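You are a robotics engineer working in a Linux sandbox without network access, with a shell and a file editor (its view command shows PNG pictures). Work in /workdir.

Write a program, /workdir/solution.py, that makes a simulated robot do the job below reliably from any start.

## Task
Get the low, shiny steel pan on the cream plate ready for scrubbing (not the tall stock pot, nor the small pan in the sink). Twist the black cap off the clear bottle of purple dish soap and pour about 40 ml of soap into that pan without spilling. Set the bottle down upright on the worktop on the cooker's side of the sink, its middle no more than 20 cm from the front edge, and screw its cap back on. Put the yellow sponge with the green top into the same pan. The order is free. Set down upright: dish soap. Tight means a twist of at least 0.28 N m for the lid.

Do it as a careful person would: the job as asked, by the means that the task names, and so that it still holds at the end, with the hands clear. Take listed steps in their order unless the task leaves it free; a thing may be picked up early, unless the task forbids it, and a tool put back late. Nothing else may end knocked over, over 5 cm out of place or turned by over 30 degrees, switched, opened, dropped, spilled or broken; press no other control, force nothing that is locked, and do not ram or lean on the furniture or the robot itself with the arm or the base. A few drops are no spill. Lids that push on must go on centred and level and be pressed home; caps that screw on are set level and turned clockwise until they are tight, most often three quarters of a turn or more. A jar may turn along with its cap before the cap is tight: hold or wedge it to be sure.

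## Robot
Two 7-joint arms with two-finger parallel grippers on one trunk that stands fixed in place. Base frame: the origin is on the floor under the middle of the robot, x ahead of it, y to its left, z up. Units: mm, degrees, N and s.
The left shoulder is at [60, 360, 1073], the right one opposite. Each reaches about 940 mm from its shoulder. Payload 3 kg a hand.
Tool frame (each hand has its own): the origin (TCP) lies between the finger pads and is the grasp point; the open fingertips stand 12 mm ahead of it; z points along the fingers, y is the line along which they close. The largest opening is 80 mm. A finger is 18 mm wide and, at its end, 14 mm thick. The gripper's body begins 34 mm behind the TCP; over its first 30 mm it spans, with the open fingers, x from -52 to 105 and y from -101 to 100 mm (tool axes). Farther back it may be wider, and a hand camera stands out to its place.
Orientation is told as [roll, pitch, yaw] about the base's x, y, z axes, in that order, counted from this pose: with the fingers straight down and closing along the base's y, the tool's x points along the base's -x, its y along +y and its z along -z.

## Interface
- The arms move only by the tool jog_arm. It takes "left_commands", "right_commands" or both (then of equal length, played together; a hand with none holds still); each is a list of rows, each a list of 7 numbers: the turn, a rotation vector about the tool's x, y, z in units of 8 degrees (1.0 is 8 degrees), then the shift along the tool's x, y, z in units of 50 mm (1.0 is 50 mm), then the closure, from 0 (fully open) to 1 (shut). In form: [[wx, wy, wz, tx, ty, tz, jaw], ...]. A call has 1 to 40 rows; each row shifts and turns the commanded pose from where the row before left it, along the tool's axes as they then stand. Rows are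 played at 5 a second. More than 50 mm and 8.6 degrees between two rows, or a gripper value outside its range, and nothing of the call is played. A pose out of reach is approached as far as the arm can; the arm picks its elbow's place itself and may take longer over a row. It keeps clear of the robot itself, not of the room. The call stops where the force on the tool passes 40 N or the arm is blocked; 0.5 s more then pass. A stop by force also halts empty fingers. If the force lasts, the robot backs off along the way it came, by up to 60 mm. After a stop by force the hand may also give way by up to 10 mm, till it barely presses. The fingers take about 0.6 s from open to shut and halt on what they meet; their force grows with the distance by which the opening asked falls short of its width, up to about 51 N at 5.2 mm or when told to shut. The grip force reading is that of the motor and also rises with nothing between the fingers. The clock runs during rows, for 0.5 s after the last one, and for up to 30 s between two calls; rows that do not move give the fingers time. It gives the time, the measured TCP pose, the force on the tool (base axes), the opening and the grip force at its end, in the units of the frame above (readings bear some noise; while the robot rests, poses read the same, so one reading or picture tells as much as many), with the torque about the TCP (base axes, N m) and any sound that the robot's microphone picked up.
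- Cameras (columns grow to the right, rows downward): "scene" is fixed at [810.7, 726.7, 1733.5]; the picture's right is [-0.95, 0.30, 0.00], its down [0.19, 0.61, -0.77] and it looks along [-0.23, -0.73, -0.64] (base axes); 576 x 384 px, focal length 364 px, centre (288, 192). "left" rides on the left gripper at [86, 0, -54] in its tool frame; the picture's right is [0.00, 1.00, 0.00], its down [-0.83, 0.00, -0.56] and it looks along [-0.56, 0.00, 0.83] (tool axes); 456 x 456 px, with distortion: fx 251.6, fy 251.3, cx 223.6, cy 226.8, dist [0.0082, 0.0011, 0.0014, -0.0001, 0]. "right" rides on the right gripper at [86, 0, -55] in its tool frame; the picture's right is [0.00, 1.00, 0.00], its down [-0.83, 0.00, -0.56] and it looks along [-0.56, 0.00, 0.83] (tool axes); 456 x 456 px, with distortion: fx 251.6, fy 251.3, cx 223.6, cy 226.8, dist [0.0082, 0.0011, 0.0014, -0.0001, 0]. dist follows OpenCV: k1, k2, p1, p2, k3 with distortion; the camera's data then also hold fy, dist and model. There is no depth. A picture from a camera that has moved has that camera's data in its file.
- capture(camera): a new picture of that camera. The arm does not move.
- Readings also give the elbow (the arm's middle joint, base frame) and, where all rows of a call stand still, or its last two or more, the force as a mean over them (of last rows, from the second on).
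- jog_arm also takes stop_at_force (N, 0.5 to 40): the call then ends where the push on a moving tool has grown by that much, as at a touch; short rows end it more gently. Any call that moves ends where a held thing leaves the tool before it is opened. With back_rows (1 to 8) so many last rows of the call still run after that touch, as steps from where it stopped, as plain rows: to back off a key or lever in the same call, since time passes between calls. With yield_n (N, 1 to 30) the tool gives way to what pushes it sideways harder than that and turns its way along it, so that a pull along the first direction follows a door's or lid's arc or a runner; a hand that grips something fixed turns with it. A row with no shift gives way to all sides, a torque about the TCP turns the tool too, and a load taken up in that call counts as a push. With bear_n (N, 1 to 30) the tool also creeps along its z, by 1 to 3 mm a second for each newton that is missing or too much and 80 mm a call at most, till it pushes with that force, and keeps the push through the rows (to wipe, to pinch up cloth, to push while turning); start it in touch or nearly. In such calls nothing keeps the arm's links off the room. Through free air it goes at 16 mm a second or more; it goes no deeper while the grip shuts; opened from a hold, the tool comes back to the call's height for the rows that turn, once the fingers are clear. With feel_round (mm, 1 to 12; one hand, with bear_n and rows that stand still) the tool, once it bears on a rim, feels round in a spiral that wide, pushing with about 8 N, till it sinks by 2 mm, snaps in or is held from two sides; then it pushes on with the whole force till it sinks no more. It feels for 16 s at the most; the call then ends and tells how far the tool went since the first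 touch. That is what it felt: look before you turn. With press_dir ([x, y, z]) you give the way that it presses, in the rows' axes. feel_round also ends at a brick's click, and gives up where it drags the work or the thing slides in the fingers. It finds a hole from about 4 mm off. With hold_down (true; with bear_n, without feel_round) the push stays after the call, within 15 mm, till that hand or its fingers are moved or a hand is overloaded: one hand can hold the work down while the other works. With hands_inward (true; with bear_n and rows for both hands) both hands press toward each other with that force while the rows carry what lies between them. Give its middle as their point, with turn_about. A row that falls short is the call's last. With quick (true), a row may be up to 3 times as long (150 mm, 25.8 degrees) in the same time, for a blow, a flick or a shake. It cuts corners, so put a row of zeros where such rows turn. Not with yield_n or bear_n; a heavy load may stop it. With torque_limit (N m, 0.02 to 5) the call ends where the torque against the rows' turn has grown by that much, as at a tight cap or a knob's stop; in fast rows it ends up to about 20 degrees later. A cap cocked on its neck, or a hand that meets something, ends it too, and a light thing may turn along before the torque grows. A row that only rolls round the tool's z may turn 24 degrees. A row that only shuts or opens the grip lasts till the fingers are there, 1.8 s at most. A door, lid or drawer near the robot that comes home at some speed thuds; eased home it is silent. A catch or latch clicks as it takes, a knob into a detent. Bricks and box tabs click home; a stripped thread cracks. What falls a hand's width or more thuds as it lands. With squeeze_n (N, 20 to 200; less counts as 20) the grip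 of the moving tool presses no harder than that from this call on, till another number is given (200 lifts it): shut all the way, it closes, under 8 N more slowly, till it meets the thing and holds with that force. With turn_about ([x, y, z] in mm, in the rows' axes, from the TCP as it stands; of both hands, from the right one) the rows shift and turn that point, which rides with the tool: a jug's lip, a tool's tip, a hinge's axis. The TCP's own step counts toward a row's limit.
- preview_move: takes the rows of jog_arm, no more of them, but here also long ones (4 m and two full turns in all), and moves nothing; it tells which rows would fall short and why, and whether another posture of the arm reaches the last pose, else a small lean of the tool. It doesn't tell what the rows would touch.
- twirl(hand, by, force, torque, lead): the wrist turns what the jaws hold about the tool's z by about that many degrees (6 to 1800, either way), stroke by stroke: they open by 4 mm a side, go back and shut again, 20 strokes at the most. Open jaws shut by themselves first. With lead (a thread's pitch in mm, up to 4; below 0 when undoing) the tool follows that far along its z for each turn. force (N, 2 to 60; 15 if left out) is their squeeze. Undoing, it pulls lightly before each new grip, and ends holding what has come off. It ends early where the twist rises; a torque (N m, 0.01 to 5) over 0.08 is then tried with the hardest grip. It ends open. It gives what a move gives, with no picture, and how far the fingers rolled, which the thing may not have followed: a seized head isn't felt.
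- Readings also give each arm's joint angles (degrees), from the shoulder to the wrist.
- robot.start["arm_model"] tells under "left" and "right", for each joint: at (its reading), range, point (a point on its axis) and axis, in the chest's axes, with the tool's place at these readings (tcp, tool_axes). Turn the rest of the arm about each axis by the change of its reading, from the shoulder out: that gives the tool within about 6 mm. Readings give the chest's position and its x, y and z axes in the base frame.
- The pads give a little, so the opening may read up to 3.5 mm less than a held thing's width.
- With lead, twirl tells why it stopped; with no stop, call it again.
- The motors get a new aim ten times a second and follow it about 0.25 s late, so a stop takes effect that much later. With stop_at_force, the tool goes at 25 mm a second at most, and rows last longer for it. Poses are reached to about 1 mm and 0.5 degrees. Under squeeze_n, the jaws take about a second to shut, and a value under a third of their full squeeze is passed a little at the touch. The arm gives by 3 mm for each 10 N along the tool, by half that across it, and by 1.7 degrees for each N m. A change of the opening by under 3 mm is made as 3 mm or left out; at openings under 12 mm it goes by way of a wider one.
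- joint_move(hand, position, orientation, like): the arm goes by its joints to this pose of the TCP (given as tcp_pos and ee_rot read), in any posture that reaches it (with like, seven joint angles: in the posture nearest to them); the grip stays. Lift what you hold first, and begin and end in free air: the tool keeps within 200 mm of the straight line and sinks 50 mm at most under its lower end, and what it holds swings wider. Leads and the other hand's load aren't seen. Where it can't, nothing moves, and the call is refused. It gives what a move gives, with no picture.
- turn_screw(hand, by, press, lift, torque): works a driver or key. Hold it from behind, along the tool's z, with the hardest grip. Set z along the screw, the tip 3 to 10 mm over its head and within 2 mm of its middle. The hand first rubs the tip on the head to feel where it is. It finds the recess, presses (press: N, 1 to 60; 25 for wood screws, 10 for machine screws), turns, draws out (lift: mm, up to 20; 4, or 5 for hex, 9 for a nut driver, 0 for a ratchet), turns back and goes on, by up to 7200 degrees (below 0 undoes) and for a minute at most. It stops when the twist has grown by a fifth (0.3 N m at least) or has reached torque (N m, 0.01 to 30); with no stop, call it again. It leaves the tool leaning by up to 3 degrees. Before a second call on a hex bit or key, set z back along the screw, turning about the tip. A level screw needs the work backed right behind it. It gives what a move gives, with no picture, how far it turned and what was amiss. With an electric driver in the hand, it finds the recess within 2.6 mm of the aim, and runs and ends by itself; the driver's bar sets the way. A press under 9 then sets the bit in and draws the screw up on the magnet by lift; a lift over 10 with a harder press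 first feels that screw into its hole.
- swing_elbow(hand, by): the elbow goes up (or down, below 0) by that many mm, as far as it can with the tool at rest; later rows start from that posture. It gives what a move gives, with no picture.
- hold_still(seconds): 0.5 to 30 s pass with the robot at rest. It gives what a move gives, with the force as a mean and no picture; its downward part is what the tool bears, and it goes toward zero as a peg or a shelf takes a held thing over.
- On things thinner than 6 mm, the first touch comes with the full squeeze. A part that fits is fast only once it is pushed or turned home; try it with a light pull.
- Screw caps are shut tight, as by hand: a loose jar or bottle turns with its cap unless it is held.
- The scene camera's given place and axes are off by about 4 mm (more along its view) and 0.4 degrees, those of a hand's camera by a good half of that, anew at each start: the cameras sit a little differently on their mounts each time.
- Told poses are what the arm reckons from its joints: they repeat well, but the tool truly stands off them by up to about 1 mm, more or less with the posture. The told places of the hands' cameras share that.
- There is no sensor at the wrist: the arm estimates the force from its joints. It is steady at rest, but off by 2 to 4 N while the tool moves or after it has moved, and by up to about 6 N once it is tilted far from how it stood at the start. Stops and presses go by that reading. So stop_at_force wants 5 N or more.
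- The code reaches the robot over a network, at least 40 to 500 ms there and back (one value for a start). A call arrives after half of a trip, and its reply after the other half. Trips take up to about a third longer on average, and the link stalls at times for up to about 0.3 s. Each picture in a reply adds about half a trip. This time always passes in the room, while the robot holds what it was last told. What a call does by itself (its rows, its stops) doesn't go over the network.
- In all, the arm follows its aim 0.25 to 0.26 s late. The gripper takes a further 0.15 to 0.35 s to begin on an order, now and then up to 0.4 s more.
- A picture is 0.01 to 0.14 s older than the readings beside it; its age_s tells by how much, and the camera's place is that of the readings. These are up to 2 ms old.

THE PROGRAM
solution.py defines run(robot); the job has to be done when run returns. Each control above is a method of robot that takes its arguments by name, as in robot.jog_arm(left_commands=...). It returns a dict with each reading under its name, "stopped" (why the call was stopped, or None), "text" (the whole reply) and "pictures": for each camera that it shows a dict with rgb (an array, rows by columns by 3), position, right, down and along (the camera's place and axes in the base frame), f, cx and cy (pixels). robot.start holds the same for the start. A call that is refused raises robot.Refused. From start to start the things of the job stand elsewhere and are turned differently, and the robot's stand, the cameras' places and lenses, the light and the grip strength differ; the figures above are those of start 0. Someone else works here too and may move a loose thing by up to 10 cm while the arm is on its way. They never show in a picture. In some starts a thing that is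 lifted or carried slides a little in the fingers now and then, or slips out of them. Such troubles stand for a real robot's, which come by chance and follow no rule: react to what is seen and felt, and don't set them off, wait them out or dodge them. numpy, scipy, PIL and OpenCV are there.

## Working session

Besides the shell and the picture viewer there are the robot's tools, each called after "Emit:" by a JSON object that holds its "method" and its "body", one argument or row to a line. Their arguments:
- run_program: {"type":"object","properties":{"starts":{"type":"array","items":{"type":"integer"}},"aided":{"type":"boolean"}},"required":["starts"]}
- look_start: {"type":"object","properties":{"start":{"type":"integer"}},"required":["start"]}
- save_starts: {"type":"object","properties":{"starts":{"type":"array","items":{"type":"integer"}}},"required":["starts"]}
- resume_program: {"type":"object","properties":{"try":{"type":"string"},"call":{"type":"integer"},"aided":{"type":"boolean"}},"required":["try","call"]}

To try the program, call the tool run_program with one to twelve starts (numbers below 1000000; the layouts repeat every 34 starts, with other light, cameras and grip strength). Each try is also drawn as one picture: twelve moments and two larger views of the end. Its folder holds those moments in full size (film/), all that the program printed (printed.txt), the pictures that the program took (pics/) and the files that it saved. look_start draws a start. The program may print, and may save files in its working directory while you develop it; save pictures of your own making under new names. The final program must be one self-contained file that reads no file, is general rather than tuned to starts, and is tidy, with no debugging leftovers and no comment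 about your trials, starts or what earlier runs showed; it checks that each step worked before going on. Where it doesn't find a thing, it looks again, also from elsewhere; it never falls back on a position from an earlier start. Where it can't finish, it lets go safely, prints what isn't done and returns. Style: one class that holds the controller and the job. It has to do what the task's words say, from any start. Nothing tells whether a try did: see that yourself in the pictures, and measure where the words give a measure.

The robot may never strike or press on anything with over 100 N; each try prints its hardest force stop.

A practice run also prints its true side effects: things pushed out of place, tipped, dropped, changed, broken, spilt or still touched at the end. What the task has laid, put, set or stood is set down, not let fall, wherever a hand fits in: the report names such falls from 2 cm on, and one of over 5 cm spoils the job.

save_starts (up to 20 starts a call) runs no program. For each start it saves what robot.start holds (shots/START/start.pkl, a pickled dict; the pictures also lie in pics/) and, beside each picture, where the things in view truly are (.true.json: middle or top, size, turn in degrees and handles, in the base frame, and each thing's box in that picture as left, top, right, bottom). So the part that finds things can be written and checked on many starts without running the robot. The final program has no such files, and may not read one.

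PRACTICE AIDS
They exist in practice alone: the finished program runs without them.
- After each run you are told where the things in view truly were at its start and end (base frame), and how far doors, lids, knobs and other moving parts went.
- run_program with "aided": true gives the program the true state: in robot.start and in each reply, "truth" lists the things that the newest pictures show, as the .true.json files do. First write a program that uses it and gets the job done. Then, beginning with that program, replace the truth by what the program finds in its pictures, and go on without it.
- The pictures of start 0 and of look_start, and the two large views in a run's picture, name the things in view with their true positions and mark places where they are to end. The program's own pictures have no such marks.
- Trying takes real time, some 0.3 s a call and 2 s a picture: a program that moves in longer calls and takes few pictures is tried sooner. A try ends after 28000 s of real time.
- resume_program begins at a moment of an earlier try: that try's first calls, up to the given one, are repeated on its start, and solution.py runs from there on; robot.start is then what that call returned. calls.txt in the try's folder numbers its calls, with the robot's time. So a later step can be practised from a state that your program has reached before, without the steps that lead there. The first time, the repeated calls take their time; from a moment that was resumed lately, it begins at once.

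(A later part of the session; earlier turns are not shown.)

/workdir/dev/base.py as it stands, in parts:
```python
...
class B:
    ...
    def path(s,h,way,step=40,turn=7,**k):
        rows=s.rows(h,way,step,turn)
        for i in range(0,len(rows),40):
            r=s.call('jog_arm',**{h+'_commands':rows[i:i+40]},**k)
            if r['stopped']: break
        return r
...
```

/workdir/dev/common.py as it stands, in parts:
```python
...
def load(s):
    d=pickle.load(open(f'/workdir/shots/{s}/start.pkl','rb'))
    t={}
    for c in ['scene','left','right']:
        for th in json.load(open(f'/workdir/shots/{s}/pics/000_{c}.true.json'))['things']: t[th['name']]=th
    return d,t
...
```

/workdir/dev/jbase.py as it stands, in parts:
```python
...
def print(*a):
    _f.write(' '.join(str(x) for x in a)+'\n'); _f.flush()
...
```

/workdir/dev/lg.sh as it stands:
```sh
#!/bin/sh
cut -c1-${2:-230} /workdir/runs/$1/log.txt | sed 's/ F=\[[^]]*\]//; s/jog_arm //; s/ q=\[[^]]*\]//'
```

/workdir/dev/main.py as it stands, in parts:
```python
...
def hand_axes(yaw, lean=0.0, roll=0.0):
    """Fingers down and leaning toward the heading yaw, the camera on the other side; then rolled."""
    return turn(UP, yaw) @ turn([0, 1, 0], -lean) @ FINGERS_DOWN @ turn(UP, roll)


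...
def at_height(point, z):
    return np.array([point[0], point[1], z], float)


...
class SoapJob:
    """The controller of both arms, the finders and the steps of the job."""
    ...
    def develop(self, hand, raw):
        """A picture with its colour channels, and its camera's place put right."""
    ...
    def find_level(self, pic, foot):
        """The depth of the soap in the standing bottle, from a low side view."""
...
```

```bash
cd /workdir && sh dev/lg.sh 055_start193304 200 | sed -n '150,700p' | grep -v "truth lid" | grep -v "^ *pan " | cut -c1-170 | head -330
```

```text
[86] dip l t=271.7 p=[635.2, 66.9, 1074.9] r=[-89.9, -5.6, 15.0] o=59.3  
[88] dip capture right #23
       dip 3.40 42.20 2.62
[89] pour l t=274.9 p=[636.9, 67.1, 1077.8] r=[-89.9, -9.7, 15.0] o=59.3  
[91] pour l t=280.6 p=[637.7, 67.4, 1098.1] r=[-72.3, -89.7, -3.1] o=59.3  
[92] pour r t=285.4 p=[557.4, -296.1, 1239.3] r=[-0.4, -0.1, 29.9] o=33.1  
[93] pour l t=288.4 p=[534.2, -122.1, 1091.4] r=[-50.6, -89.8, -24.2] o=59.3  
[94] pour l t=292.4 p=[534.5, -122.0, 1047.5] r=[-113.9, -89.8, 39.0] o=59.3  
[95] dose l t=294.5 p=[534.6, -122.0, 1047.6] r=[-114.9, -89.8, 39.9] o=72.2  
[96] sight_neck r t=296.2 p=[538.2, -137.5, 1261.5] r=[0.1, 0.5, 15.4] o=33.1  
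[97] sight_neck capture right #24
          truth dish soap bottle [538.0, -138.0, 1051.0] -74.00 0
       collar [ 535.86 -138.6 ] 0.71
[98] measure_level r t=301.1 p=[513.1, -287.1, 1018.0] r=[-0.3, -44.9, 74.9] o=33.1  
[99] measure_level capture right #25
       level [-0.97 -1.49 46.26] 0.57
[100] measure_level r t=304.9 p=[558.0, -298.4, 1238.8] r=[0.1, -0.2, 29.9] o=33.1  
[101] clasp l t=305.7 p=[534.3, -122.2, 1042.9] r=[77.6, -89.8, -152.5] o=72.2  
[102] clasp l t=307.5 p=[534.4, -122.1, 1043.1] r=[75.3, -89.9, -150.3] o=59.3  
       PUDDLE 42.20
       GONE 16.95
[103] sight_neck r t=309.1 p=[538.6, -138.3, 1260.8] r=[0.1, 0.2, 15.2] o=33.1  
[104] sight_neck capture right #26
          truth dish soap bottle [538.0, -137.0, 1052.0] -74.00 0
       collar [ 535.94 -138.38] 0.73
       held cap [ 1.84  0.46 -1.22  1.01] 0.71 0.58
[105] dose r t=312.3 p=[557.3, -297.2, 1239.5] r=[0.0, 0.0, 29.8] o=33.1  
[106] pour l t=313.9 p=[534.4, -122.8, 1092.0] r=[53.6, -89.8, -128.7] o=59.3  
[107] watch_pan l t=316.4 p=[540.3, 41.6, 1097.7] r=[59.4, -89.9, -134.5] o=59.3  
[108] watch_pan r t=322.2 p=[767.3, -64.2, 1120.9] r=[35.9, 44.9, -69.4] o=33.1  
[109] watch_pan capture right #27
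          truth dish soap bottle [544.0, 26.0, 1106.0] -74.00 0
[110] dip l t=326.8 p=[634.6, 67.6, 1076.1] r=[-90.2, -5.8, 15.2] o=57.0  
[111] dip capture right #28
          truth dish soap bottle [648.0, 47.0, 1077.0] -78.00 84
       dip 3.40 27.05 2.21
[112] pour l t=327.9 p=[635.4, 68.1, 1077.0] r=[-89.7, -10.0, 15.2] o=57.0  
[114] pour l t=333.7 p=[635.2, 67.0, 1098.0] r=[-117.9, -89.5, 42.6] o=57.0  
[115] pour r t=339.3 p=[558.3, -294.9, 1239.2] r=[0.2, -0.1, 29.6] o=33.1  
[116] pour l t=342.3 p=[533.4, -121.5, 1090.9] r=[-96.7, -90.0, 21.5] o=57.0  
[117] pour l t=346.4 p=[533.7, -121.1, 1045.2] r=[-170.7, -89.7, 96.0] o=57.0  
[118] dose l t=348.1 p=[533.8, -121.0, 1045.2] r=[-167.4, -89.6, 92.7] o=71.8  
[119] sight_neck r t=349.7 p=[537.5, -137.3, 1260.1] r=[0.1, 0.4, 15.3] o=33.1  
[120] sight_neck capture right #29
          truth dish soap bottle [538.0, -137.0, 1051.0] -74.00 0
       collar [ 535.62 -137.56] 0.73
[121] measure_level r t=354.6 p=[513.6, -287.9, 1018.0] r=[-0.4, -45.1, 74.8] o=33.1  
[122] measure_level capture right #30
       level [-1.25 -1.52 46.4 ] 0.56
[123] measure_level r t=358.5 p=[558.4, -296.1, 1239.4] r=[0.0, 0.1, 30.6] o=33.1  
[124] clasp l t=359.4 p=[533.8, -122.2, 1045.4] r=[40.3, -89.7, -115.6] o=71.8  
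[125] clasp l t=361.1 p=[534.3, -122.3, 1044.1] r=[35.9, -89.8, -111.1] o=59.3  
       PUDDLE 27.05
       GONE 16.32
[126] sight_neck r t=362.8 p=[538.2, -136.6, 1261.2] r=[0.1, 0.1, 15.3] o=33.1  
[127] sight_neck capture right #31
          truth dish soap bottle [538.0, -137.0, 1052.0] -74.00 0
       collar [ 534.97 -138.34] 0.74
       held cap [ 1.81  0.61 -1.25  1.04] 0.70 0.58
[128] dose r t=366.0 p=[557.4, -297.8, 1239.2] r=[-0.2, 0.0, 29.6] o=33.1  
[129] pour l t=367.4 p=[533.6, -122.9, 1092.8] r=[21.1, -89.6, -96.2] o=59.3  
[130] watch_pan l t=369.8 p=[537.7, 42.1, 1097.9] r=[79.3, -90.0, -154.4] o=59.3  
[131] watch_pan r t=374.9 p=[764.3, -61.1, 1120.8] r=[36.0, 45.1, -69.2] o=33.1  
[132] watch_pan capture right #32
          truth dish soap bottle [542.0, 27.0, 1105.0] -74.00 0
[133] dip l t=379.0 p=[635.5, 67.5, 1074.8] r=[-90.0, -6.0, 15.2] o=59.3  
[134] dip capture right #33
          truth dish soap bottle [647.0, 54.0, 1075.0] -74.00 84
       dip 3.40 20.62 2.24
[135] dip l t=380.9 p=[635.4, 67.8, 1074.9] r=[-90.1, -5.3, 15.2] o=57.4  
[137] dip capture right #34
          truth dish soap bottle [648.0, 49.0, 1076.0] -76.00 84
       dip 3.70 25.87 5.50
[138] pour l t=384.1 p=[637.9, 67.1, 1077.6] r=[-90.3, -10.2, 14.9] o=57.4  
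[140] pour l t=389.9 p=[637.1, 67.4, 1098.5] r=[-38.9, -89.5, -36.1] o=57.4  
[141] pour r t=394.9 p=[557.6, -296.2, 1239.1] r=[0.3, 0.0, 29.8] o=33.1  
[142] pour l t=397.8 p=[534.4, -121.9, 1091.6] r=[-59.1, -90.0, -15.9] o=57.4  
[143] pour l t=401.8 p=[534.7, -121.7, 1044.9] r=[-165.2, -89.7, 90.2] o=57.4  
[144] dose l t=403.9 p=[534.7, -121.6, 1044.9] r=[-164.7, -89.7, 89.7] o=72.2  
[145] sight_neck r t=405.7 p=[537.6, -136.7, 1260.3] r=[-0.1, 0.0, 15.2] o=33.1  
[146] sight_neck capture right #35
          truth dish soap bottle [539.0, -139.0, 1051.0] -74.00 0
       collar [ 536.64 -140.35] 0.74
[147] measure_level r t=410.6 p=[513.4, -290.5, 1018.2] r=[0.2, -44.8, 74.5] o=33.1  
[148] measure_level capture right #36
       level [-1.44 -1.59 45.5 ] 0.56
[149] measure_level r t=414.4 p=[558.0, -297.5, 1239.5] r=[0.3, 0.0, 30.1] o=33.1  
[150] clasp l t=415.3 p=[534.4, -124.7, 1045.6] r=[3.2, -89.4, -78.2] o=72.2  
[151] clasp l t=417.0 p=[534.5, -124.6, 1045.9] r=[0.2, -89.4, -75.2] o=59.3  
       PUDDLE 25.87
       GONE 20.37
[152] sight_neck r t=418.7 p=[539.4, -139.7, 1261.3] r=[0.2, 0.0, 15.2] o=33.1  
[153] sight_neck capture right #37
          truth dish soap bottle [538.0, -140.0, 1052.0] -74.00 0
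       collar [ 535.18 -140.85] 0.75
       held cap [ 2.    0.69 -1.14  0.98] 0.69 0.63
[154] dose r t=421.8 p=[557.1, -296.9, 1238.3] r=[-0.1, -0.1, 29.5] o=33.1  
[155] pour l t=423.2 p=[533.9, -125.4, 1092.0] r=[97.0, -90.0, -171.9] o=59.3  
[156] watch_pan l t=425.7 p=[540.0, 41.7, 1097.8] r=[95.4, -89.9, -170.4] o=58.1  
[157] watch_pan r t=431.6 p=[766.5, -61.9, 1119.9] r=[35.6, 45.2, -69.7] o=33.1  
[158] watch_pan capture right #38
          truth dish soap bottle [545.0, 23.0, 1103.0] -75.00 1
[159] dip l t=435.8 p=[636.7, 67.7, 1075.0] r=[-90.0, -5.7, 15.2] o=58.1  
[160] dip capture right #39
          truth dish soap bottle [647.0, 50.0, 1076.0] -76.00 84
       dip 3.70 22.57 5.00
[161] dip l t=437.8 p=[637.6, 68.2, 1075.2] r=[-90.0, -5.5, 15.2] o=58.1  
[163] dip capture right #40
       dip 4.00 27.82 8.38
[164] dip l t=441.9 p=[637.5, 67.9, 1075.1] r=[-90.1, -5.5, 15.2] o=58.1  
[166] dip capture right #41
          truth dish soap bottle [647.0, 50.0, 1075.0] -76.00 84
       dip 4.30 33.07 8.39
[167] dip l t=446.0 p=[637.3, 67.2, 1075.8] r=[-90.1, -5.6, 15.2] o=58.1  
[169] dip capture right #42
          truth dish soap bottle [647.0, 50.0, 1076.0] -76.00 84
       dip 4.60 38.32 17.14
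[170] pour l t=449.2 p=[637.1, 67.6, 1077.7] r=[-90.0, -9.9, 14.7] o=58.1  
[172] pour l t=454.9 p=[637.5, 67.3, 1097.8] r=[-63.3, -89.5, -11.6] o=58.1  
[173] pour r t=460.6 p=[558.2, -296.7, 1238.8] r=[0.2, 0.1, 30.0] o=33.1  
[174] pour l t=463.4 p=[533.7, -121.3, 1090.7] r=[75.6, -90.0, -150.5] o=58.1  
[175] pour l t=467.4 p=[534.1, -120.7, 1046.3] r=[172.4, -89.5, 112.7] o=58.1  
[176] dose l t=469.5 p=[534.1, -120.6, 1046.4] r=[175.2, -89.5, 109.8] o=71.8  
[177] sight_neck r t=471.2 p=[538.5, -136.3, 1261.4] r=[-0.1, 0.1, 14.9] o=33.1  
[178] sight_neck capture right #43
          truth dish soap bottle [539.0, -138.0, 1051.0] -75.00 0
       collar [ 536.21 -138.87] 0.73
[179] measure_level r t=476.1 p=[513.7, -289.2, 1017.8] r=[-0.1, -45.1, 74.7] o=33.1  
[180] measure_level capture right #44
       level [-1.66 -1.59 43.13] 0.56
[181] measure_level r t=479.8 p=[558.2, -296.9, 1239.4] r=[0.1, 0.1, 30.0] o=33.1  
[182] clasp l t=480.7 p=[534.3, -123.3, 1043.5] r=[20.1, -89.5, -95.1] o=71.8  
[183] clasp l t=482.4 p=[534.1, -123.2, 1043.5] r=[16.0, -89.5, -90.9] o=59.3  
       PUDDLE 38.32
       GONE 31.13
[184] sight_neck r t=484.1 p=[538.2, -138.7, 1259.6] r=[-0.3, 0.2, 15.4] o=33.1  
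[185] sight_neck capture right #45
          truth dish soap bottle [538.0, -139.0, 1052.0] -75.00 0
       collar [ 534.76 -140.11] 0.74
       held cap [ 1.61  1.05 -1.69  0.8 ] 0.70 0.28
[186] dose r t=487.2 p=[557.5, -297.0, 1239.1] r=[0.0, 0.0, 29.4] o=33.1  
[187] pour l t=488.9 p=[533.9, -124.8, 1091.6] r=[36.9, -89.7, -111.9] o=59.3  
[188] watch_pan l t=491.3 p=[540.6, 42.0, 1097.3] r=[-135.4, -89.7, 60.1] o=59.3  
[189] watch_pan r t=496.4 p=[766.7, -61.3, 1121.2] r=[36.0, 45.4, -69.4] o=33.1  
[190] watch_pan capture right #46
          truth dish soap bottle [547.0, 21.0, 1105.0] -75.00 2
[191] pour r t=501.4 p=[557.8, -296.4, 1240.4] r=[0.0, 0.3, 29.8] o=33.1  
[192] pour l t=503.9 p=[534.1, -121.7, 1092.4] r=[-115.9, -89.9, 40.8] o=57.0  
[193] pour l t=507.9 p=[534.2, -121.8, 1044.9] r=[-164.5, -89.5, 89.3] o=57.0  
[194] dose l t=510.0 p=[534.3, -121.7, 1044.9] r=[-163.8, -89.5, 88.6] o=72.2  
[195] sight_neck r t=511.7 p=[538.0, -136.5, 1260.2] r=[0.0, 0.3, 15.2] o=33.1  
[196] sight_neck capture right #47
          truth dish soap bottle [538.0, -139.0, 1051.0] -75.00 0
       collar [ 535.42 -140.33] 0.73
[197] measure_level r t=516.6 p=[513.2, -290.4, 1018.3] r=[-0.6, -45.1, 75.1] o=33.1  
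[198] measure_level capture right #48
       level [-1.53 -1.3  43.08] 0.56
[199] measure_level r t=520.4 p=[558.9, -296.9, 1239.2] r=[0.0, 0.2, 30.0] o=33.1  
[200] clasp l t=521.2 p=[533.7, -124.4, 1045.5] r=[66.3, -90.0, -141.0] o=72.2  
[201] clasp l t=523.0 p=[533.9, -124.3, 1045.4] r=[46.9, -90.0, -121.6] o=59.3  
       PUDDLE 34.01
       GONE 31.32
[202] sight_neck r t=524.7 p=[538.0, -139.4, 1260.4] r=[0.0, 0.2, 15.3] o=33.1  
[203] sight_neck capture right #49
          truth dish soap bottle [538.0, -140.0, 1052.0] -75.00 0
       collar [ 534.68 -140.57] 0.73
       held cap [ 1.42  0.26 -0.85  0.83] 0.70 0.62
[204] dose r t=528.0 p=[557.6, -296.7, 1238.8] r=[-0.1, 0.1, 29.7] o=33.1  
[205] pour l t=529.5 p=[532.9, -125.6, 1091.2] r=[20.6, -89.9, -95.3] o=59.3  
[206] watch_pan l t=531.9 p=[539.4, 41.8, 1098.4] r=[19.3, -89.8, -94.5] o=59.3  
[207] watch_pan r t=537.0 p=[763.6, -61.4, 1122.4] r=[36.0, 45.0, -69.2] o=33.1  
[208] watch_pan capture right #50
          truth dish soap bottle [543.0, 27.0, 1105.0] -76.00 0
[209] dip l t=541.0 p=[637.8, 67.2, 1075.2] r=[-89.8, -6.0, 14.9] o=59.3  
[210] dip capture right #51
          truth dish soap bottle [648.0, 54.0, 1076.0] -75.00 84
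       dip 4.60 32.40 15.82
[211] dip l t=542.9 p=[637.1, 67.5, 1075.3] r=[-89.8, -5.5, 15.0] o=59.3  
[213] dip capture right #52
       dip 4.90 37.65 20.59
[214] pour l t=546.1 p=[637.5, 67.6, 1077.8] r=[-90.2, -10.2, 15.0] o=59.3  
[216] pour l t=551.8 p=[637.4, 67.3, 1097.8] r=[-55.8, -89.5, -19.3] o=59.3  
[217] pour r t=556.6 p=[556.6, -296.3, 1239.2] r=[0.0, -0.1, 30.0] o=33.1  
[218] pour l t=559.5 p=[533.8, -121.9, 1092.3] r=[-78.2, -89.9, 3.1] o=59.3  
[219] pour l t=563.5 p=[534.1, -122.2, 1045.1] r=[-84.6, -90.0, 9.9] o=59.3  
[220] dose l t=565.4 p=[534.1, -122.3, 1045.2] r=[-86.9, -90.0, 12.2] o=72.2  
[221] sight_neck r t=567.3 p=[538.2, -136.2, 1260.4] r=[-0.3, 0.2, 15.1] o=33.1  
[222] sight_neck capture right #53
          truth dish soap bottle [538.0, -137.0, 1051.0] -75.00 0
       collar [ 535.38 -138.31] 0.72
[223] measure_level r t=572.2 p=[512.8, -288.5, 1017.4] r=[-0.2, -45.2, 74.6] o=33.1  
[224] measure_level capture right #54
       level [-1.24 -1.83 42.35] 0.56
[225] measure_level r t=576.0 p=[558.6, -296.6, 1238.8] r=[0.0, 0.0, 30.4] o=33.1  
[226] clasp l t=576.8 p=[534.4, -122.1, 1043.7] r=[-70.9, -90.0, -4.3] o=72.2  
[227] clasp l t=578.4 p=[534.4, -122.2, 1043.9] r=[-72.5, -90.0, -2.6] o=59.3  
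       PUDDLE 37.65
       GONE 34.65
[228] sight_neck r t=580.1 p=[537.4, -137.0, 1261.2] r=[0.1, 0.1, 15.5] o=33.1  
[229] sight_neck capture right #55
          truth dish soap bottle [538.0, -137.0, 1052.0] -75.00 0
       collar [ 535.8  -138.66] 0.74
       held cap [ 0.12 -0.05 -0.54  0.84] 0.69 0.48
[230] dose r t=583.3 p=[556.9, -297.3, 1239.2] r=[0.1, -0.1, 29.4] o=33.1  
[231] pour l t=584.9 p=[533.5, -122.8, 1092.7] r=[-19.7, -90.0, -55.5] o=59.3  
[232] watch_pan l t=587.4 p=[539.8, 41.8, 1097.6] r=[-160.1, -90.0, 85.5] o=57.0  
[233] pour l t=589.8 p=[533.4, -120.9, 1091.8] r=[-126.5, -90.0, 51.3] o=57.0  
[234] pour l t=593.9 p=[533.8, -121.6, 1046.0] r=[175.4, -89.6, 109.3] o=57.0  
[235] dose l t=595.8 p=[533.8, -121.5, 1046.0] r=[178.8, -89.6, 105.8] o=72.2  
[236] sight_neck r t=597.7 p=[537.6, -136.6, 1260.6] r=[0.0, 0.2, 15.2] o=33.1  
[237] sight_neck capture right #56
          truth dish soap bottle [538.0, -138.0, 1051.0] -75.00 0
       collar [ 535.77 -138.73] 0.72
[238] measure_level r t=602.5 p=[514.6, -288.9, 1018.1] r=[-0.2, -45.1, 75.0] o=33.1  
[239] measure_level capture right #57
       level [-1.16 -1.69 42.2 ] 0.55
[240] measure_level r t=606.4 p=[557.5, -296.9, 1239.2] r=[0.0, -0.1, 29.8] o=33.1  
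[241] clasp l t=607.2 p=[533.8, -122.8, 1045.3] r=[67.7, -89.7, -142.5] o=72.2  
[242] clasp l t=608.9 p=[534.0, -122.7, 1045.3] r=[29.4, -89.7, -104.2] o=59.3  
       PUDDLE 35.85
       GONE 35.33
[243] sight_neck r t=610.6 p=[538.2, -137.8, 1260.3] r=[0.0, 0.3, 14.9] o=33.1  
[244] sight_neck capture right #58
          truth dish soap bottle [538.0, -138.0, 1052.0] -75.00 0
       collar [ 535.46 -139.44] 0.75
       held cap [ 0.92  0.36 -1.07  0.6 ] 0.69 0.48
[245] dose r t=613.6 p=[558.7, -297.5, 1239.9] r=[0.1, -0.1, 30.2] o=33.1  
[246] pour l t=615.0 p=[534.1, -124.0, 1091.7] r=[24.7, -89.6, -99.5] o=59.3  
[247] watch_pan l t=617.5 p=[541.1, 41.5, 1097.1] r=[-59.3, -89.9, -15.7] o=59.3  
[248] watch_pan r t=623.3 p=[766.8, -63.0, 1119.9] r=[35.7, 44.9, -69.4] o=33.1  
[249] watch_pan capture right #59
          truth dish soap bottle [545.0, 26.0, 1104.0] -75.00 0
[250] dip l t=627.9 p=[635.5, 67.6, 1075.3] r=[-90.2, -5.6, 15.1] o=57.4  
[251] dip capture right #60
          truth dish soap bottle [646.0, 48.0, 1076.0] -77.00 84
       dip 4.90 35.54 19.54
[252] pour l t=629.0 p=[634.8, 67.2, 1078.0] r=[-89.8, -9.8, 15.1] o=57.4  
[254] pour l t=634.7 p=[635.6, 68.0, 1098.3] r=[-74.9, -89.7, -0.2] o=57.4  
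[255] pour r t=640.3 p=[557.5, -294.3, 1238.3] r=[0.2, 0.0, 29.5] o=33.1  
[256] pour l t=643.1 p=[533.5, -121.6, 1092.7] r=[-124.9, -89.9, 49.9] o=57.4  
[257] pour l t=647.5 p=[534.2, -120.6, 1046.3] r=[-173.1, -89.1, 98.0] o=57.4 !! stopped in row 17 (left hand): the force on the tool 
          truth dish soap bottle [539.0, -142.0, 1052.0] -75.00 1
[258] dose l t=648.8 p=[533.6, -121.4, 1046.6] r=[123.5, -90.0, 161.4] o=72.2  
[259] sight_neck r t=650.5 p=[538.0, -136.6, 1260.4] r=[-0.2, -0.1, 15.2] o=33.1  
[260] sight_neck capture right #61
          truth dish soap bottle [539.0, -138.0, 1051.0] -74.00 0
       collar [ 536.09 -138.46] 0.72
[261] measure_level r t=655.3 p=[513.3, -288.2, 1017.6] r=[0.2, -45.1, 74.7] o=33.1  
[262] measure_level capture right #62
       level [-1.28 -1.45 42.09] 0.57
[263] measure_level r t=659.2 p=[558.0, -296.8, 1239.7] r=[0.0, 0.0, 29.8] o=33.1  
[264] clasp l t=660.1 p=[534.1, -122.8, 1048.0] r=[117.0, -90.0, 167.9] o=72.2  
[265] clasp l t=661.9 p=[534.2, -122.7, 1048.3] r=[157.8, -90.0, 127.1] o=59.3  
       PUDDLE 35.54
       GONE 35.82
[266] sight_neck r t=663.7 p=[537.9, -137.9, 1261.0] r=[0.1, 0.1, 15.1] o=33.1  
[267] sight_neck capture right #63
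          truth dish soap bottle [538.0, -138.0, 1052.0] -74.00 0
       collar [ 534.88 -138.76] 0.73
       held cap [ 0.67  0.56 -1.27  0.79] 0.70 0.31
[268] dose r t=667.0 p=[558.6, -298.0, 1239.3] r=[-0.1, 0.0, 29.6] o=33.1  
[269] pour l t=668.5 p=[533.2, -122.8, 1091.1] r=[116.7, -90.0, 168.2] o=59.3  
[270] watch_pan l t=670.9 p=[538.9, 42.0, 1098.6] r=[132.4, -90.0, 152.5] o=59.3  
[271] watch_pan r t=676.1 p=[765.5, -61.5, 1120.0] r=[35.6, 44.9, -69.7] o=33.1  
[272] watch_pan capture right #64
          truth dish soap bottle [543.0, 27.0, 1102.0] -74.00 0
[273] dip l t=680.1 p=[637.2, 68.0, 1075.3] r=[-90.3, -5.9, 15.3] o=57.8  
[274] dip capture right #65
          truth dish soap bottle [645.0, 49.0, 1076.0] -77.00 84
       dip 4.90 35.71 19.51
[275] dip l t=682.0 p=[636.8, 67.6, 1075.0] r=[-90.3, -5.7, 15.3] o=57.8  
[277] dip capture right #66
          truth dish soap bottle [644.0, 48.0, 1076.0] -77.00 84
       dip 5.20 40.96 24.19
[278] pour l t=685.2 p=[637.1, 68.1, 1077.9] r=[-89.7, -10.0, 15.1] o=57.8  
[280] pour l t=690.7 p=[637.6, 66.7, 1097.7] r=[-110.7, -89.4, 35.5] o=57.8  
[281] pour r t=695.5 p=[557.8, -297.2, 1238.0] r=[0.5, -0.1, 29.9] o=33.1  
[282] pour l t=698.4 p=[533.7, -121.2, 1092.6] r=[25.1, -90.0, -100.2] o=57.8  
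[283] pour l t=702.5 p=[533.5, -121.3, 1049.6] r=[154.3, -89.5, 130.9] o=57.8 !! stopped in row 17 (left hand): the force on the tool 
          truth dish soap bottle [539.0, -141.0, 1052.0] -75.00 2
[284] dose l t=703.8 p=[533.4, -121.3, 1049.7] r=[108.5, -90.0, 176.7] o=71.8  
[285] sight_neck r t=705.5 p=[537.9, -137.6, 1261.0] r=[-0.1, -0.2, 15.1] o=33.1  
[286] sight_neck capture right #67
          truth dish soap bottle [538.0, -136.0, 1051.0] -75.00 0
       collar [ 535.95 -136.98] 0.72
[287] measure_level r t=710.3 p=[512.0, -285.7, 1017.9] r=[0.3, -45.1, 74.5] o=33.1  
[288] measure_level capture right #68
       level [-1.6  -1.58 41.14] 0.56
[289] measure_level r t=714.1 p=[558.6, -297.1, 1239.5] r=[-0.1, 0.2, 30.3] o=33.1  
[290] clasp l t=714.9 p=[534.7, -120.6, 1048.4] r=[112.7, -90.0, 172.5] o=71.8  
[291] clasp l t=716.8 p=[534.6, -120.6, 1048.3] r=[105.0, -89.9, 180.0] o=59.3  
       PUDDLE 40.96
       GONE 40.15
[292] sight_neck r t=718.4 p=[539.6, -136.5, 1260.9] r=[-0.2, 0.1, 15.0] o=33.1  
[293] sight_neck capture right #69
          truth dish soap bottle [538.0, -136.0, 1052.0] -75.00 0
       collar [ 536.14 -136.96] 0.74
       held cap [-0.91  0.3  -0.33  0.68] 0.69 0.31
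[294] seat_cap r t=720.5 p=[537.8, -136.8, 1231.1] r=[0.0, -0.3, 15.1] o=33.1  
[295] seat_cap r t=724.2 p=[537.2, -136.4, 1194.5] r=[-0.1, 0.1, 14.4] o=33.1 !! stopped in row 15 (right hand): the force on the tool chang
          truth dish soap bottle [539.0, -136.0, 1052.0] -75.00 0
       proud [-0.77  0.4   3.83]
[296] seat_cap r t=725.4 p=[537.2, -136.4, 1194.5] r=[-0.1, 0.1, 14.4] o=52.1  
[297] seat_cap r t=726.2 p=[539.2, -136.4, 1194.9] r=[0.2, 0.1, 15.4] o=52.1  
[298] screw_on twirl r t=755.1 p=[538.9, -136.1, 1192.4] r=[0.1, -0.1, -13.8] o=50.9 !! the twist at the wrist rose to the torque asked for 
       ['fingers rolled: 222.0', 'strokes: 4']
[299] screw_on r t=756.4 p=[538.9, -136.1, 1192.3] r=[0.1, -0.1, -13.8] o=79.8  
[300] screw_on r t=757.7 p=[538.9, -136.1, 1234.3] r=[0.1, -0.1, -13.9] o=79.8  
[301] look_at_cap r t=759.1 p=[538.7, -136.1, 1230.7] r=[0.2, 0.0, 15.1] o=79.8  
[302] look_at_cap capture right #70
       cap [ 539.94 -135.68 1189.6 ] 0.65
       shut 1189.50
[303] leave_bottle l t=761.1 p=[534.9, -120.5, 1048.3] r=[113.8, -89.8, 171.1] o=80.2  
[304] leave_bottle l t=763.5 p=[504.7, -4.8, 1167.4] r=[80.1, -90.0, -155.2] o=80.2  
[305] let_go r t=764.4 p=[538.8, -136.2, 1230.9] r=[0.2, 0.0, 14.9] o=79.8  
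[306] let_go r t=765.4 p=[538.8, -136.1, 1290.2] r=[0.2, 0.0, 14.9] o=79.8  
[307] let_go r t=767.3 p=[437.9, -307.2, 1330.1] r=[0.2, 0.0, 15.0] o=79.8  
```

```bash
cd /workdir && cat dev/x8.py; ls; ls runs 2>/dev/null | tail -20; d=$(ls -d */053*193304* 2>/dev/null | head -1); echo $d; cat dev/verify.py; cat dev/lg.sh
```

```text
def run(robot):
    s=Dev(robot)
    s.jaw={'left':1.,'right':1.}
    s.pan=np.array([795,87,PAN_FLOOR]);s.spot=np.array([538,-137,WORKTOP]);s.sponge=(np.array([512,72,932.]),90);s.bottle=(s.spot,BOTTLE_YAW)
    s.calibrated=True;s.full_level=50;s.shut_cap_height=1189.5;s.grip_opening=59.2;s.collar_bias=np.array([-2.7,-.4,0])
    try:
        s.retake_bottle()
        s.attempt(s.dose,'dose');s.attempt(s.screw_on,'screw');s.attempt(s.let_go,'let go')
    except Exception as e:
        _p(_tb.format_exc());print('FAILED',repr(e)[:300])
dev
pics
runs
shots
solution.py
start0
052_start151500
052_start154689
052_start157913
052_start161138
052_start164349
052_start167567
052_start170793
053_start174015
053_start177213
053_start180435
053_start183654
053_start186871
053_start190084
053_start193304
053_start196512
053_start199751
053_start202968
053_start206192
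054_start193304
055_start193304
runs/053_start193304
import sys,glob,json,re
import numpy as np,cv2
sys.path.insert(0,'/workdir')
from solution import *
class R: start={'right_ee_rot':[0,0,0],'right_tcp_pos':[0,0,0]}
job=SoapJob(R());job.mount_error['right']=np.zeros(3)
rows=[]
for d in sorted(glob.glob(f'/workdir/runs/{sys.argv[1]}_*')):
    lv=[];tiles=[];dips=[];left=[]
    for f in sorted(glob.glob(d+'/pics/*.json')):
        if '000_' in f or 'true' in f: continue
        c=json.load(open(f));im=cv2.imread(f[:-5]+'.png');c['rgb']=im[...,::-1]
        if 'left' in f: left.append(im);continue
        z=c['position'][2]
        if z<1030 and len(c["along"]):
            pic=job.develop('right',c)
            ax=hand_axes(75,45);foot=at_height(pic['position']-ax@[86,0,-55]-[-25,-150,118],900)
            lv.append(job.find_level(pic,foot));tiles.append(im)
        elif z<1230: dips.append(im)
    print(d[-10:],np.round([l or -1 for l in lv],1),'ml',round((lv[0]-lv[-1])*ML_PER_MM,1),open(d+'/printed.txt').read().strip())
    t=[tiles[-1],dips[-1],left[-1]]
    rows.append(np.hstack([cv2.resize(x,(228,228),interpolation=cv2.INTER_AREA) for x in t]))
if len(rows)%2: rows.append(0*rows[0])
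h=len(rows)//2
cv2.imwrite('/workdir/dev/sheet.png',np.hstack([np.vstack(rows[:h]),np.vstack(rows[h:])]))
#!/bin/sh
cut -c1-${2:-230} /workdir/runs/$1/log.txt | sed 's/ F=\[[^]]*\]//; s/jog_arm //; s/ q=\[[^]]*\]//'
```

```bash
cd /workdir && python dev/verify.py 053 2>&1 | tail -30
```

```text
tart174015 [56.  49.4 48.  47.9 46.2] ml 44.2 Poured 43 ml.
tart177213 [50.7 42.6] ml 36.7 Poured 37 ml.
tart180435 [51.5 51.5 43.8 43.7 43.9 42.7] ml 39.6 Poured 42 ml.
tart183654 [44.8 35.6] ml 41.7 Poured 40 ml.
tart186871 [49.5 40.2] ml 41.7 Poured 40 ml.
tart190084 [45.2 37.2] ml 36.2 Poured 38 ml.
tart193304 [55.7] ml 0.0 Not done: pouring the soap (the left hand did not arrive (stopped in row 7 (left hand): the held thing left the tool; the commanded pose is now the measured one)).
Not done: screwing the cap on (the cap is not on the held bottle).
Traceback (most recent call last):
  File "/workdir/dev/verify.py", line 21, in <module>
    t=[tiles[-1],dips[-1],left[-1]]
                 ~~~~^^^^
IndexError: list index out of range
```

```bash
cd /workdir && ls runs/053_start193304 runs/053_start193304/pics runs/055_start193304/pics | head -80; cat runs/053_start193304/calls.txt | head -60
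```

```text
runs/053_start193304:
calls.txt
film
film.png
pics
printed.txt
solution.py

runs/053_start193304/pics:
000_left.json
000_left.png
000_right.json
000_right.png
000_scene.json
000_scene.png
005_right.json
005_right.png
007_right.json
007_right.png
019_right.json
019_right.png
021_right.json
021_right.png
024_right.json
024_right.png
031_right.json
031_right.png
037_right.json
037_right.png
046_right.json
046_right.png
048_right.json
048_right.png
057_right.json
057_right.png
059_right.json
059_right.png
073_right.json
073_right.png
075_right.json
075_right.png
084_left.json
084_left.png
090_left.json
090_left.png
092_left.json
092_left.png
098_left.json
098_left.png

runs/055_start193304/pics:
058_right.json
058_right.png
061_right.json
061_right.png
067_right.json
067_right.png
074_right.json
074_right.png
076_right.json
076_right.png
088_right.json
088_right.png
090_right.json
090_right.png
096_right.json
096_right.png
102_right.json
102_right.png
105_right.json
105_right.png
108_right.json
108_right.png
111_right.json
111_right.png
115_right.json
115_right.png
125_right.json
125_right.png
128_right.json
1 2.7 s jog_arm
2 4.9 s jog_arm
3 6.7 s jog_arm
4 6.8 s capture
5 10.0 s jog_arm
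6 10.1 s capture
7 14.6 s jog_arm
8 17.2 s jog_arm
9 18.6 s jog_arm
10 21.5 s jog_arm
11 22.9 s jog_arm
12 24.4 s jog_arm
13 25.5 s jog_arm
14 27.9 s jog_arm
15 28.1 s capture
16 31.1 s jog_arm
17 31.2 s capture
18 36.1 s jog_arm
19 36.2 s capture
20 39.8 s jog_arm
21 44.2 s joint_move
22 45.9 s jog_arm
23 47.5 s jog_arm
24 48.5 s jog_arm
25 48.7 s capture
26 50.5 s jog_arm
27 52.1 s jog_arm
28 53.9 s jog_arm
29 54.8 s jog_arm
30 54.9 s capture
31 56.7 s jog_arm
32 58.9 s jog_arm
33 90.6 s twirl
34 92.3 s jog_arm
35 98.3 s jog_arm
36 98.5 s capture
37 100.1 s jog_arm
38 100.3 s capture
39 103.2 s jog_arm
40 104.7 s jog_arm
41 106.6 s jog_arm
42 108.6 s jog_arm
43 111.2 s jog_arm
44 113.0 s jog_arm
45 113.1 s capture
46 114.5 s jog_arm
47 114.6 s capture
48 117.0 s jog_arm
49 120.7 s jog_arm
50 121.8 s jog_arm
51 122.6 s jog_arm
52 178.9 s twirl
53 235.7 s twirl
54 239.7 s twirl
55 241.1 s jog_arm
56 242.4 s jog_arm
57 243.2 s jog_arm
58 243.4 s capture
59 244.8 s jog_arm
60 244.9 s capture
```

```bash
cd /workdir && cat > dev/t32.py <<'EOF'
import sys,json
import numpy as np,cv2
sys.path.insert(0,'/workdir/dev')
from main import *
class R: start={'right_ee_rot':[0,0,0],'right_tcp_pos':[0,0,0]}
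job=SoapJob(R());job.note=print
out=[]
for f in sys.argv[1:]:
    c=json.load(open(f+'.json'));im=cv2.imread(f+'.png');c['rgb']=im[...,::-1]
    pic=job.develop('right',c)
    ax=hand_axes(75,45);foot=at_height(pic['position']-ax@[86,0,-55]-[-25,-150,118],900)
    lv=job.find_level(pic,foot)
    print(f,foot,lv)
    out.append(cv2.resize(im[130:380,100:360],None,fx=2.5,fy=2.5,interpolation=cv2.INTER_CUBIC))
cv2.imwrite('/workdir/dev/c.png',np.hstack(out))
EOF
ls runs/055_start193304/pics | head -20; for f in runs/055_start193304/pics/*.json; do python -c "
import json,sys;c=json.load(open('$f'));print('$f',[round(x) for x in c['position']])" ; done | head -14; for f in runs/053_start193304/pics/0[0-3]*right.json; do python -c "
import json,sys;c=json.load(open('$f'));print('$f',[round(x) for x in c['position']])" ; done
```

```text
058_right.json
058_right.png
061_right.json
061_right.png
067_right.json
067_right.png
074_right.json
074_right.png
076_right.json
076_right.png
088_right.json
088_right.png
090_right.json
090_right.png
096_right.json
096_right.png
102_right.json
102_right.png
105_right.json
105_right.png
runs/055_start193304/pics/058_right.json [484, -340, 1294]
runs/055_start193304/pics/061_right.json [455, -40, 1315]
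runs/055_start193304/pics/067_right.json [452, -40, 1316]
runs/055_start193304/pics/074_right.json [727, -48, 1213]
runs/055_start193304/pics/076_right.json [726, -48, 1213]
runs/055_start193304/pics/088_right.json [455, -159, 1316]
runs/055_start193304/pics/090_right.json [486, -382, 997]
runs/055_start193304/pics/096_right.json [455, -159, 1317]
runs/055_start193304/pics/102_right.json [728, -43, 1211]
runs/055_start193304/pics/105_right.json [728, -43, 1212]
runs/055_start193304/pics/108_right.json [728, -43, 1212]
runs/055_start193304/pics/111_right.json [728, -43, 1212]
runs/055_start193304/pics/115_right.json [728, -43, 1212]
runs/055_start193304/pics/125_right.json [455, -159, 1316]
runs/053_start193304/pics/000_right.json [368, -171, 1401]
runs/053_start193304/pics/005_right.json [476, -160, 1285]
runs/053_start193304/pics/007_right.json [530, -224, 1286]
runs/053_start193304/pics/019_right.json [515, -219, 1287]
runs/053_start193304/pics/021_right.json [455, -159, 1286]
runs/053_start193304/pics/024_right.json [487, -381, 996]
runs/053_start193304/pics/031_right.json [455, -158, 1286]
runs/053_start193304/pics/037_right.json [455, -158, 1286]Exception ignored on flushing sys.stdout:
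BrokenPipeError: [Errno 32] Broken pipe
Exception ignored on flushing sys.stdout:
BrokenPipeError: [Errno 32] Broken pipe
Exception ignored on flushing sys.stdout:
BrokenPipeError: [Errno 32] Broken pipe
Exception ignored on flushing sys.stdout:
BrokenPipeError: [Errno 32] Broken pipe
Exception ignored on flushing sys.stdout:
BrokenPipeError: [Errno 32] Broken pipe
Exception ignored on flushing sys.stdout:
BrokenPipeError: [Errno 32] Broken pipe
Exception ignored on flushing sys.stdout:
BrokenPipeError: [Errno 32] Broken pipe
Exception ignored on flushing sys.stdout:
BrokenPipeError: [Errno 32] Broken pipe
Exception ignored on flushing sys.stdout:
BrokenPipeError: [Errno 32] Broken pipe
Exception ignored on flushing sys.stdout:
BrokenPipeError: [Errno 32] Broken pipe
Exception ignored on flushing sys.stdout:
BrokenPipeError: [Errno 32] Broken pipe
Exception ignored on flushing sys.stdout:
BrokenPipeError: [Errno 32] Broken pipe
Exception ignored on flushing sys.stdout:
BrokenPipeError: [Errno 32] Broken pipe
Exception ignored on flushing sys.stdout:
BrokenPipeError: [Errno 32] Broken pipe
Exception ignored on flushing sys.stdout:
BrokenPipeError: [Errno 32] Broken pipe
Exception ignored on flushing sys.stdout:
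BrokenPipeError: [Errno 32] Broken pipe
Exception ignored on flushing sys.stdout:
BrokenPipeError: [Errno 32] Broken pipe
Exception ignored on flushing sys.stdout:
BrokenPipeError: [Errno 32] Broken pipe
Exception ignored on flushing sys.stdout:
BrokenPipeError: [Errno 32] Broken pipe
Exception ignored on flushing sys.stdout:
BrokenPipeError: [Errno 32] Broken pipe
Exception ignored on flushing sys.stdout:
BrokenPipeError: [Errno 32] Broken pipe
Exception ignored on flushing sys.stdout:
BrokenPipeError: [Errno 32] Broken pipe
Exception ignored on flushing sys.stdout:
BrokenPipeError: [Errno 32] Broken pipe
Exception ignored on flushing sys.stdout:
BrokenPipeError: [Errno 32] Broken pipe
Exception ignored on flushing sys.stdout:
BrokenPipeError: [Errno 32] Broken pipe
Exception ignored on flushing sys.stdout:
BrokenPipeError: [Errno 32] Broken pipe
Exception ignored on flushing sys.stdout:
BrokenPipeError: [Errno 32] Broken pipe
Exception ignored on flushing sys.stdout:
BrokenPipeError: [Errno 32] Broken pipe
Exception ignored on flushing sys.stdout:
BrokenPipeError: [Errno 32] Broken pipe
Exception ignored on flushing sys.stdout:
BrokenPipeError: [Errno 32] Broken pipe
Exception ignored on flushing sys.stdout:
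BrokenPipeError: [Errno 32] Broken pipe
Exception ignored on flushing sys.stdout:
BrokenPipeError: [Errno 32] Broken pipe
Exception ignored on flushing sys.stdout:
BrokenPipeError: [Errno 32] Broken pipe
Exception ignored on flushing sys.stdout:
BrokenPipeError: [Errno 32] Broken pipe
Exception ignored on flushing sys.stdout:
BrokenPipeError: [Errno 32] Broken pipe
Exception ignored on flushing sys.stdout:
BrokenPipeError: [Errno 32] Broken pipe
Exception ignored on flushing sys.stdout:
BrokenPipeError: [Errno 32] Broken pipe
Exception ignored on flushing sys.stdout:
BrokenPipeError: [Errno 32] Broken pipe
Exception ignored on flushing sys.stdout:
BrokenPipeError: [Errno 32] Broken pipe
Exception ignored on flushing sys.stdout:
BrokenPipeError: [Errno 32] Broken pipe
Exception ignored on flushing sys.stdout:
BrokenPipeError: [Errno 32] Broken pipe
Exception ignored on flushing sys.stdout:
BrokenPipeError: [Errno 32] Broken pipe
Exception ignored on flushing sys.stdout:
BrokenPipeError: [Errno 32] Broken pipe
Exception ignored on flushing sys.stdout:
BrokenPipeError: [Errno 32] Broken pipe
Exception ignored on flushing sys.stdout:
BrokenPipeError: [Errno 32] Broken pipe
Exception ignored on flushing sys.stdout:
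BrokenPipeError: [Errno 32] Broken pipe
Exception ignored on flushing sys.stdout:
BrokenPipeError: [Errno 32] Broken pipe
Exception ignored on flushing sys.stdout:
BrokenPipeError: [Errno 32] Broken pipe
Exception ignored on flushing sys.stdout:
BrokenPipeError: [Errno 32] Broken pipe
Exception ignored on flushing sys.stdout:
BrokenPipeError: [Errno 32] Broken pipe
Exception ignored on flushing sys.stdout:
BrokenPipeError: [Errno 32] Broken pipe
Exception ignored on flushing sys.stdout:
BrokenPipeError: [Errno 32] Broken pipe
Exception ignored on flushing sys.stdout:
BrokenPipeError: [Errno 32] Broken pipe
Exception ignored on flushing sys.stdout:
BrokenPipeError: [Errno 32] Broken pipe
Exception ignored on flushing sys.stdout:
BrokenPipeError: [Errno 32] Broken pipe
Exception ignored on flushing sys.stdout:
BrokenPipeError: [Errno 32] Broken pipe
```

```bash
cd /workdir && python dev/t32.py runs/053_start193304/pics/024_right runs/055_start193304/pics/090_right 2>&1 | tail
```

```text
level [-1.18895737 -2.32242072 55.74263101] 0.5862221717834473
runs/053_start193304/pics/024_right [ 537.40479097 -134.79520903  900.        ] 55.742631010615725
level [-1.70104209 -1.17180856 47.47371989] 0.558289647102356
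runs/055_start193304/pics/090_right [ 536.70479097 -136.09520903  900.        ] 47.47371988578396
```

View /workdir/dev/c.png

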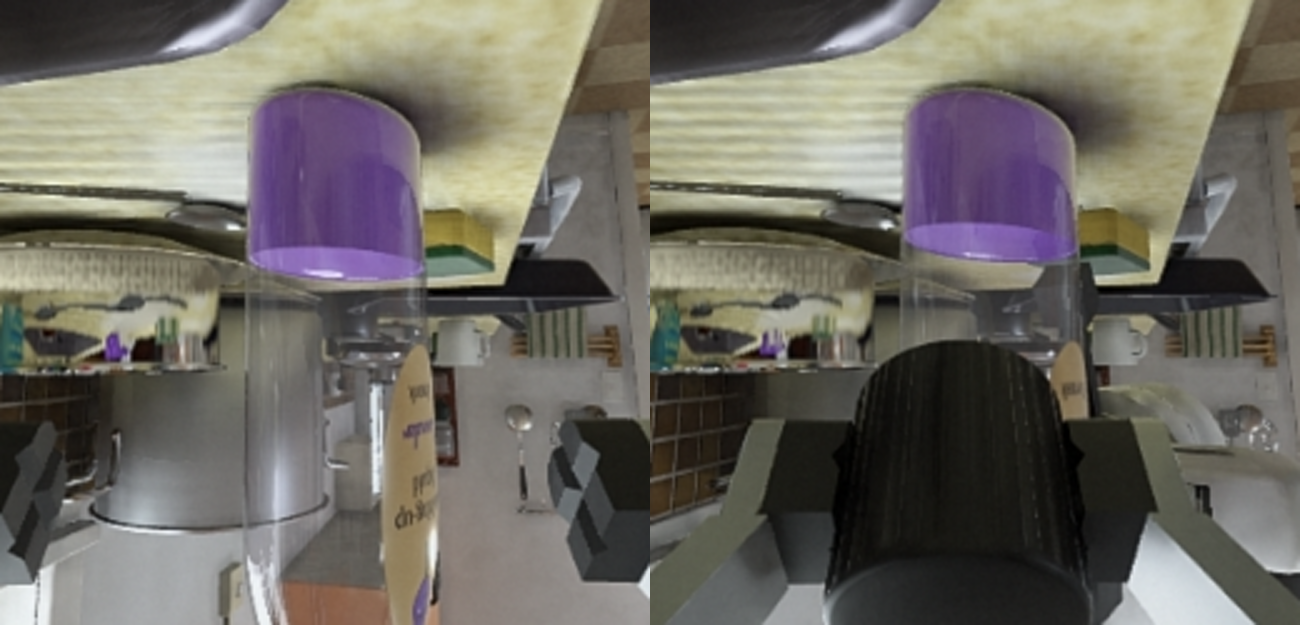

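```bash
cd /workdir && ls runs/055_start193304 runs/055_start193304/film; cat runs/055_start193304/calls.txt | sed -n '1,75p' | tr '\n' ';'; python - <<'EOF'
import cv2,numpy as np
d='/workdir/runs/055_start193304/pics/'
ims=[cv2.imread(d+n+'_right.png') for n in ('058','061','067','074','076','088')]
cv2.imwrite('/workdir/dev/c.png',np.vstack([np.hstack(ims[:3]),np.hstack(ims[3:])]))
EOF
```

```text
runs/055_start193304:
c001_right_retake_bottle.pkl
c002_right_sight_neck.pkl
c003_right_sight_neck.pkl
c004_right_watch_pan.pkl
c005_right_dip.pkl
c006_right_sight_neck.pkl
c007_right_measure_level.pkl
c008_right_sight_neck.pkl
c009_right_watch_pan.pkl
c010_right_dip.pkl
c011_right_dip.pkl
c012_right_dip.pkl
c013_right_dip.pkl
c014_right_sight_neck.pkl
c015_right_measure_level.pkl
c016_right_sight_neck.pkl
c017_right_watch_pan.pkl
c018_right_dip.pkl
c019_right_dip.pkl
c020_right_dip.pkl
c021_right_dip.pkl
c022_right_dip.pkl
c023_right_dip.pkl
c024_right_sight_neck.pkl
c025_right_measure_level.pkl
c026_right_sight_neck.pkl
c027_right_watch_pan.pkl
c028_right_dip.pkl
c029_right_sight_neck.pkl
c030_right_measure_level.pkl
c031_right_sight_neck.pkl
c032_right_watch_pan.pkl
c033_right_dip.pkl
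c034_right_dip.pkl
c035_right_sight_neck.pkl
c036_right_measure_level.pkl
c037_right_sight_neck.pkl
c038_right_watch_pan.pkl
c039_right_dip.pkl
c040_right_dip.pkl
c041_right_dip.pkl
c042_right_dip.pkl
c043_right_sight_neck.pkl
c044_right_measure_level.pkl
c045_right_sight_neck.pkl
c046_right_watch_pan.pkl
c047_right_sight_neck.pkl
c048_right_measure_level.pkl
c049_right_sight_neck.pkl
c050_right_watch_pan.pkl
c051_right_dip.pkl
c052_right_dip.pkl
c053_right_sight_neck.pkl
c054_right_measure_level.pkl
c055_right_sight_neck.pkl
c056_right_sight_neck.pkl
c057_right_measure_level.pkl
c058_right_sight_neck.pkl
c059_right_watch_pan.pkl
c060_right_dip.pkl
c061_right_sight_neck.pkl
c062_right_measure_level.pkl
c063_right_sight_neck.pkl
c064_right_watch_pan.pkl
c065_right_dip.pkl
c066_right_dip.pkl
c067_right_sight_neck.pkl
c068_right_measure_level.pkl
c069_right_sight_neck.pkl
c070_right_look_at_cap.pkl
calls.txt
film
film.png
log.txt
pics
printed.txt
solution.py

runs/055_start193304/film:
00_105s.png
01_125s.png
02_158s.png
03_190s.png
04_229s.png
05_270s.png
06_339s.png
07_402s.png
08_470s.png
09_552s.png
10_682s.png
11_767s.png
1 2.7 s jog_arm;2 4.9 s jog_arm;3 6.7 s jog_arm;4 6.8 s capture;5 10.0 s jog_arm;6 10.1 s capture;7 14.6 s jog_arm;8 17.2 s jog_arm;9 18.6 s jog_arm;10 21.5 s jog_arm;11 22.9 s jog_arm;12 24.4 s jog_arm;13 25.5 s jog_arm;14 27.9 s jog_arm;15 28.1 s capture;16 31.1 s jog_arm;17 31.2 s capture;18 36.1 s jog_arm;19 36.2 s capture;20 39.8 s jog_arm;21 44.2 s joint_move;22 45.9 s jog_arm;23 47.5 s jog_arm;24 48.5 s jog_arm;25 48.7 s capture;26 50.5 s jog_arm;27 52.1 s jog_arm;28 53.9 s jog_arm;29 54.8 s jog_arm;30 54.9 s capture;31 56.7 s jog_arm;32 58.9 s jog_arm;33 90.6 s twirl;34 92.3 s jog_arm;35 98.3 s jog_arm;36 98.5 s capture;37 100.1 s jog_arm;38 100.3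 s capture;39 103.2 s jog_arm;40 104.7 s jog_arm;41 106.6 s jog_arm;42 107.8 s jog_arm;43 109.3 s jog_arm;44 110.2 s jog_arm;45 110.3 s capture;46 113.2 s jog_arm;47 113.4 s capture;48 115.1 s jog_arm;49 118.7 s jog_arm;50 120.5 s jog_arm;51 121.3 s jog_arm;52 121.5 s capture;53 125.2 s jog_arm;54 126.7 s jog_arm;55 128.0 s jog_arm;56 133.8 s jog_arm;57 134.0 s capture;58 138.0 s jog_arm;59 138.2 s capture;60 139.1 s jog_arm;61 141.8 s hold_still;62 144.8 s jog_arm;63 149.7 s jog_arm;64 153.3 s jog_arm;65 157.0 s jog_arm;66 158.2 s jog_arm;67 160.1 s jog_arm;68 160.2 s capture;69 165.1 s jog_arm;70 165.2 s capture;71 169.5 s jog_arm;72 170.6 s jog_arm;73 172.3 s jog_arm;74 174.0 s jog_arm;75 174.1 s capture;
```

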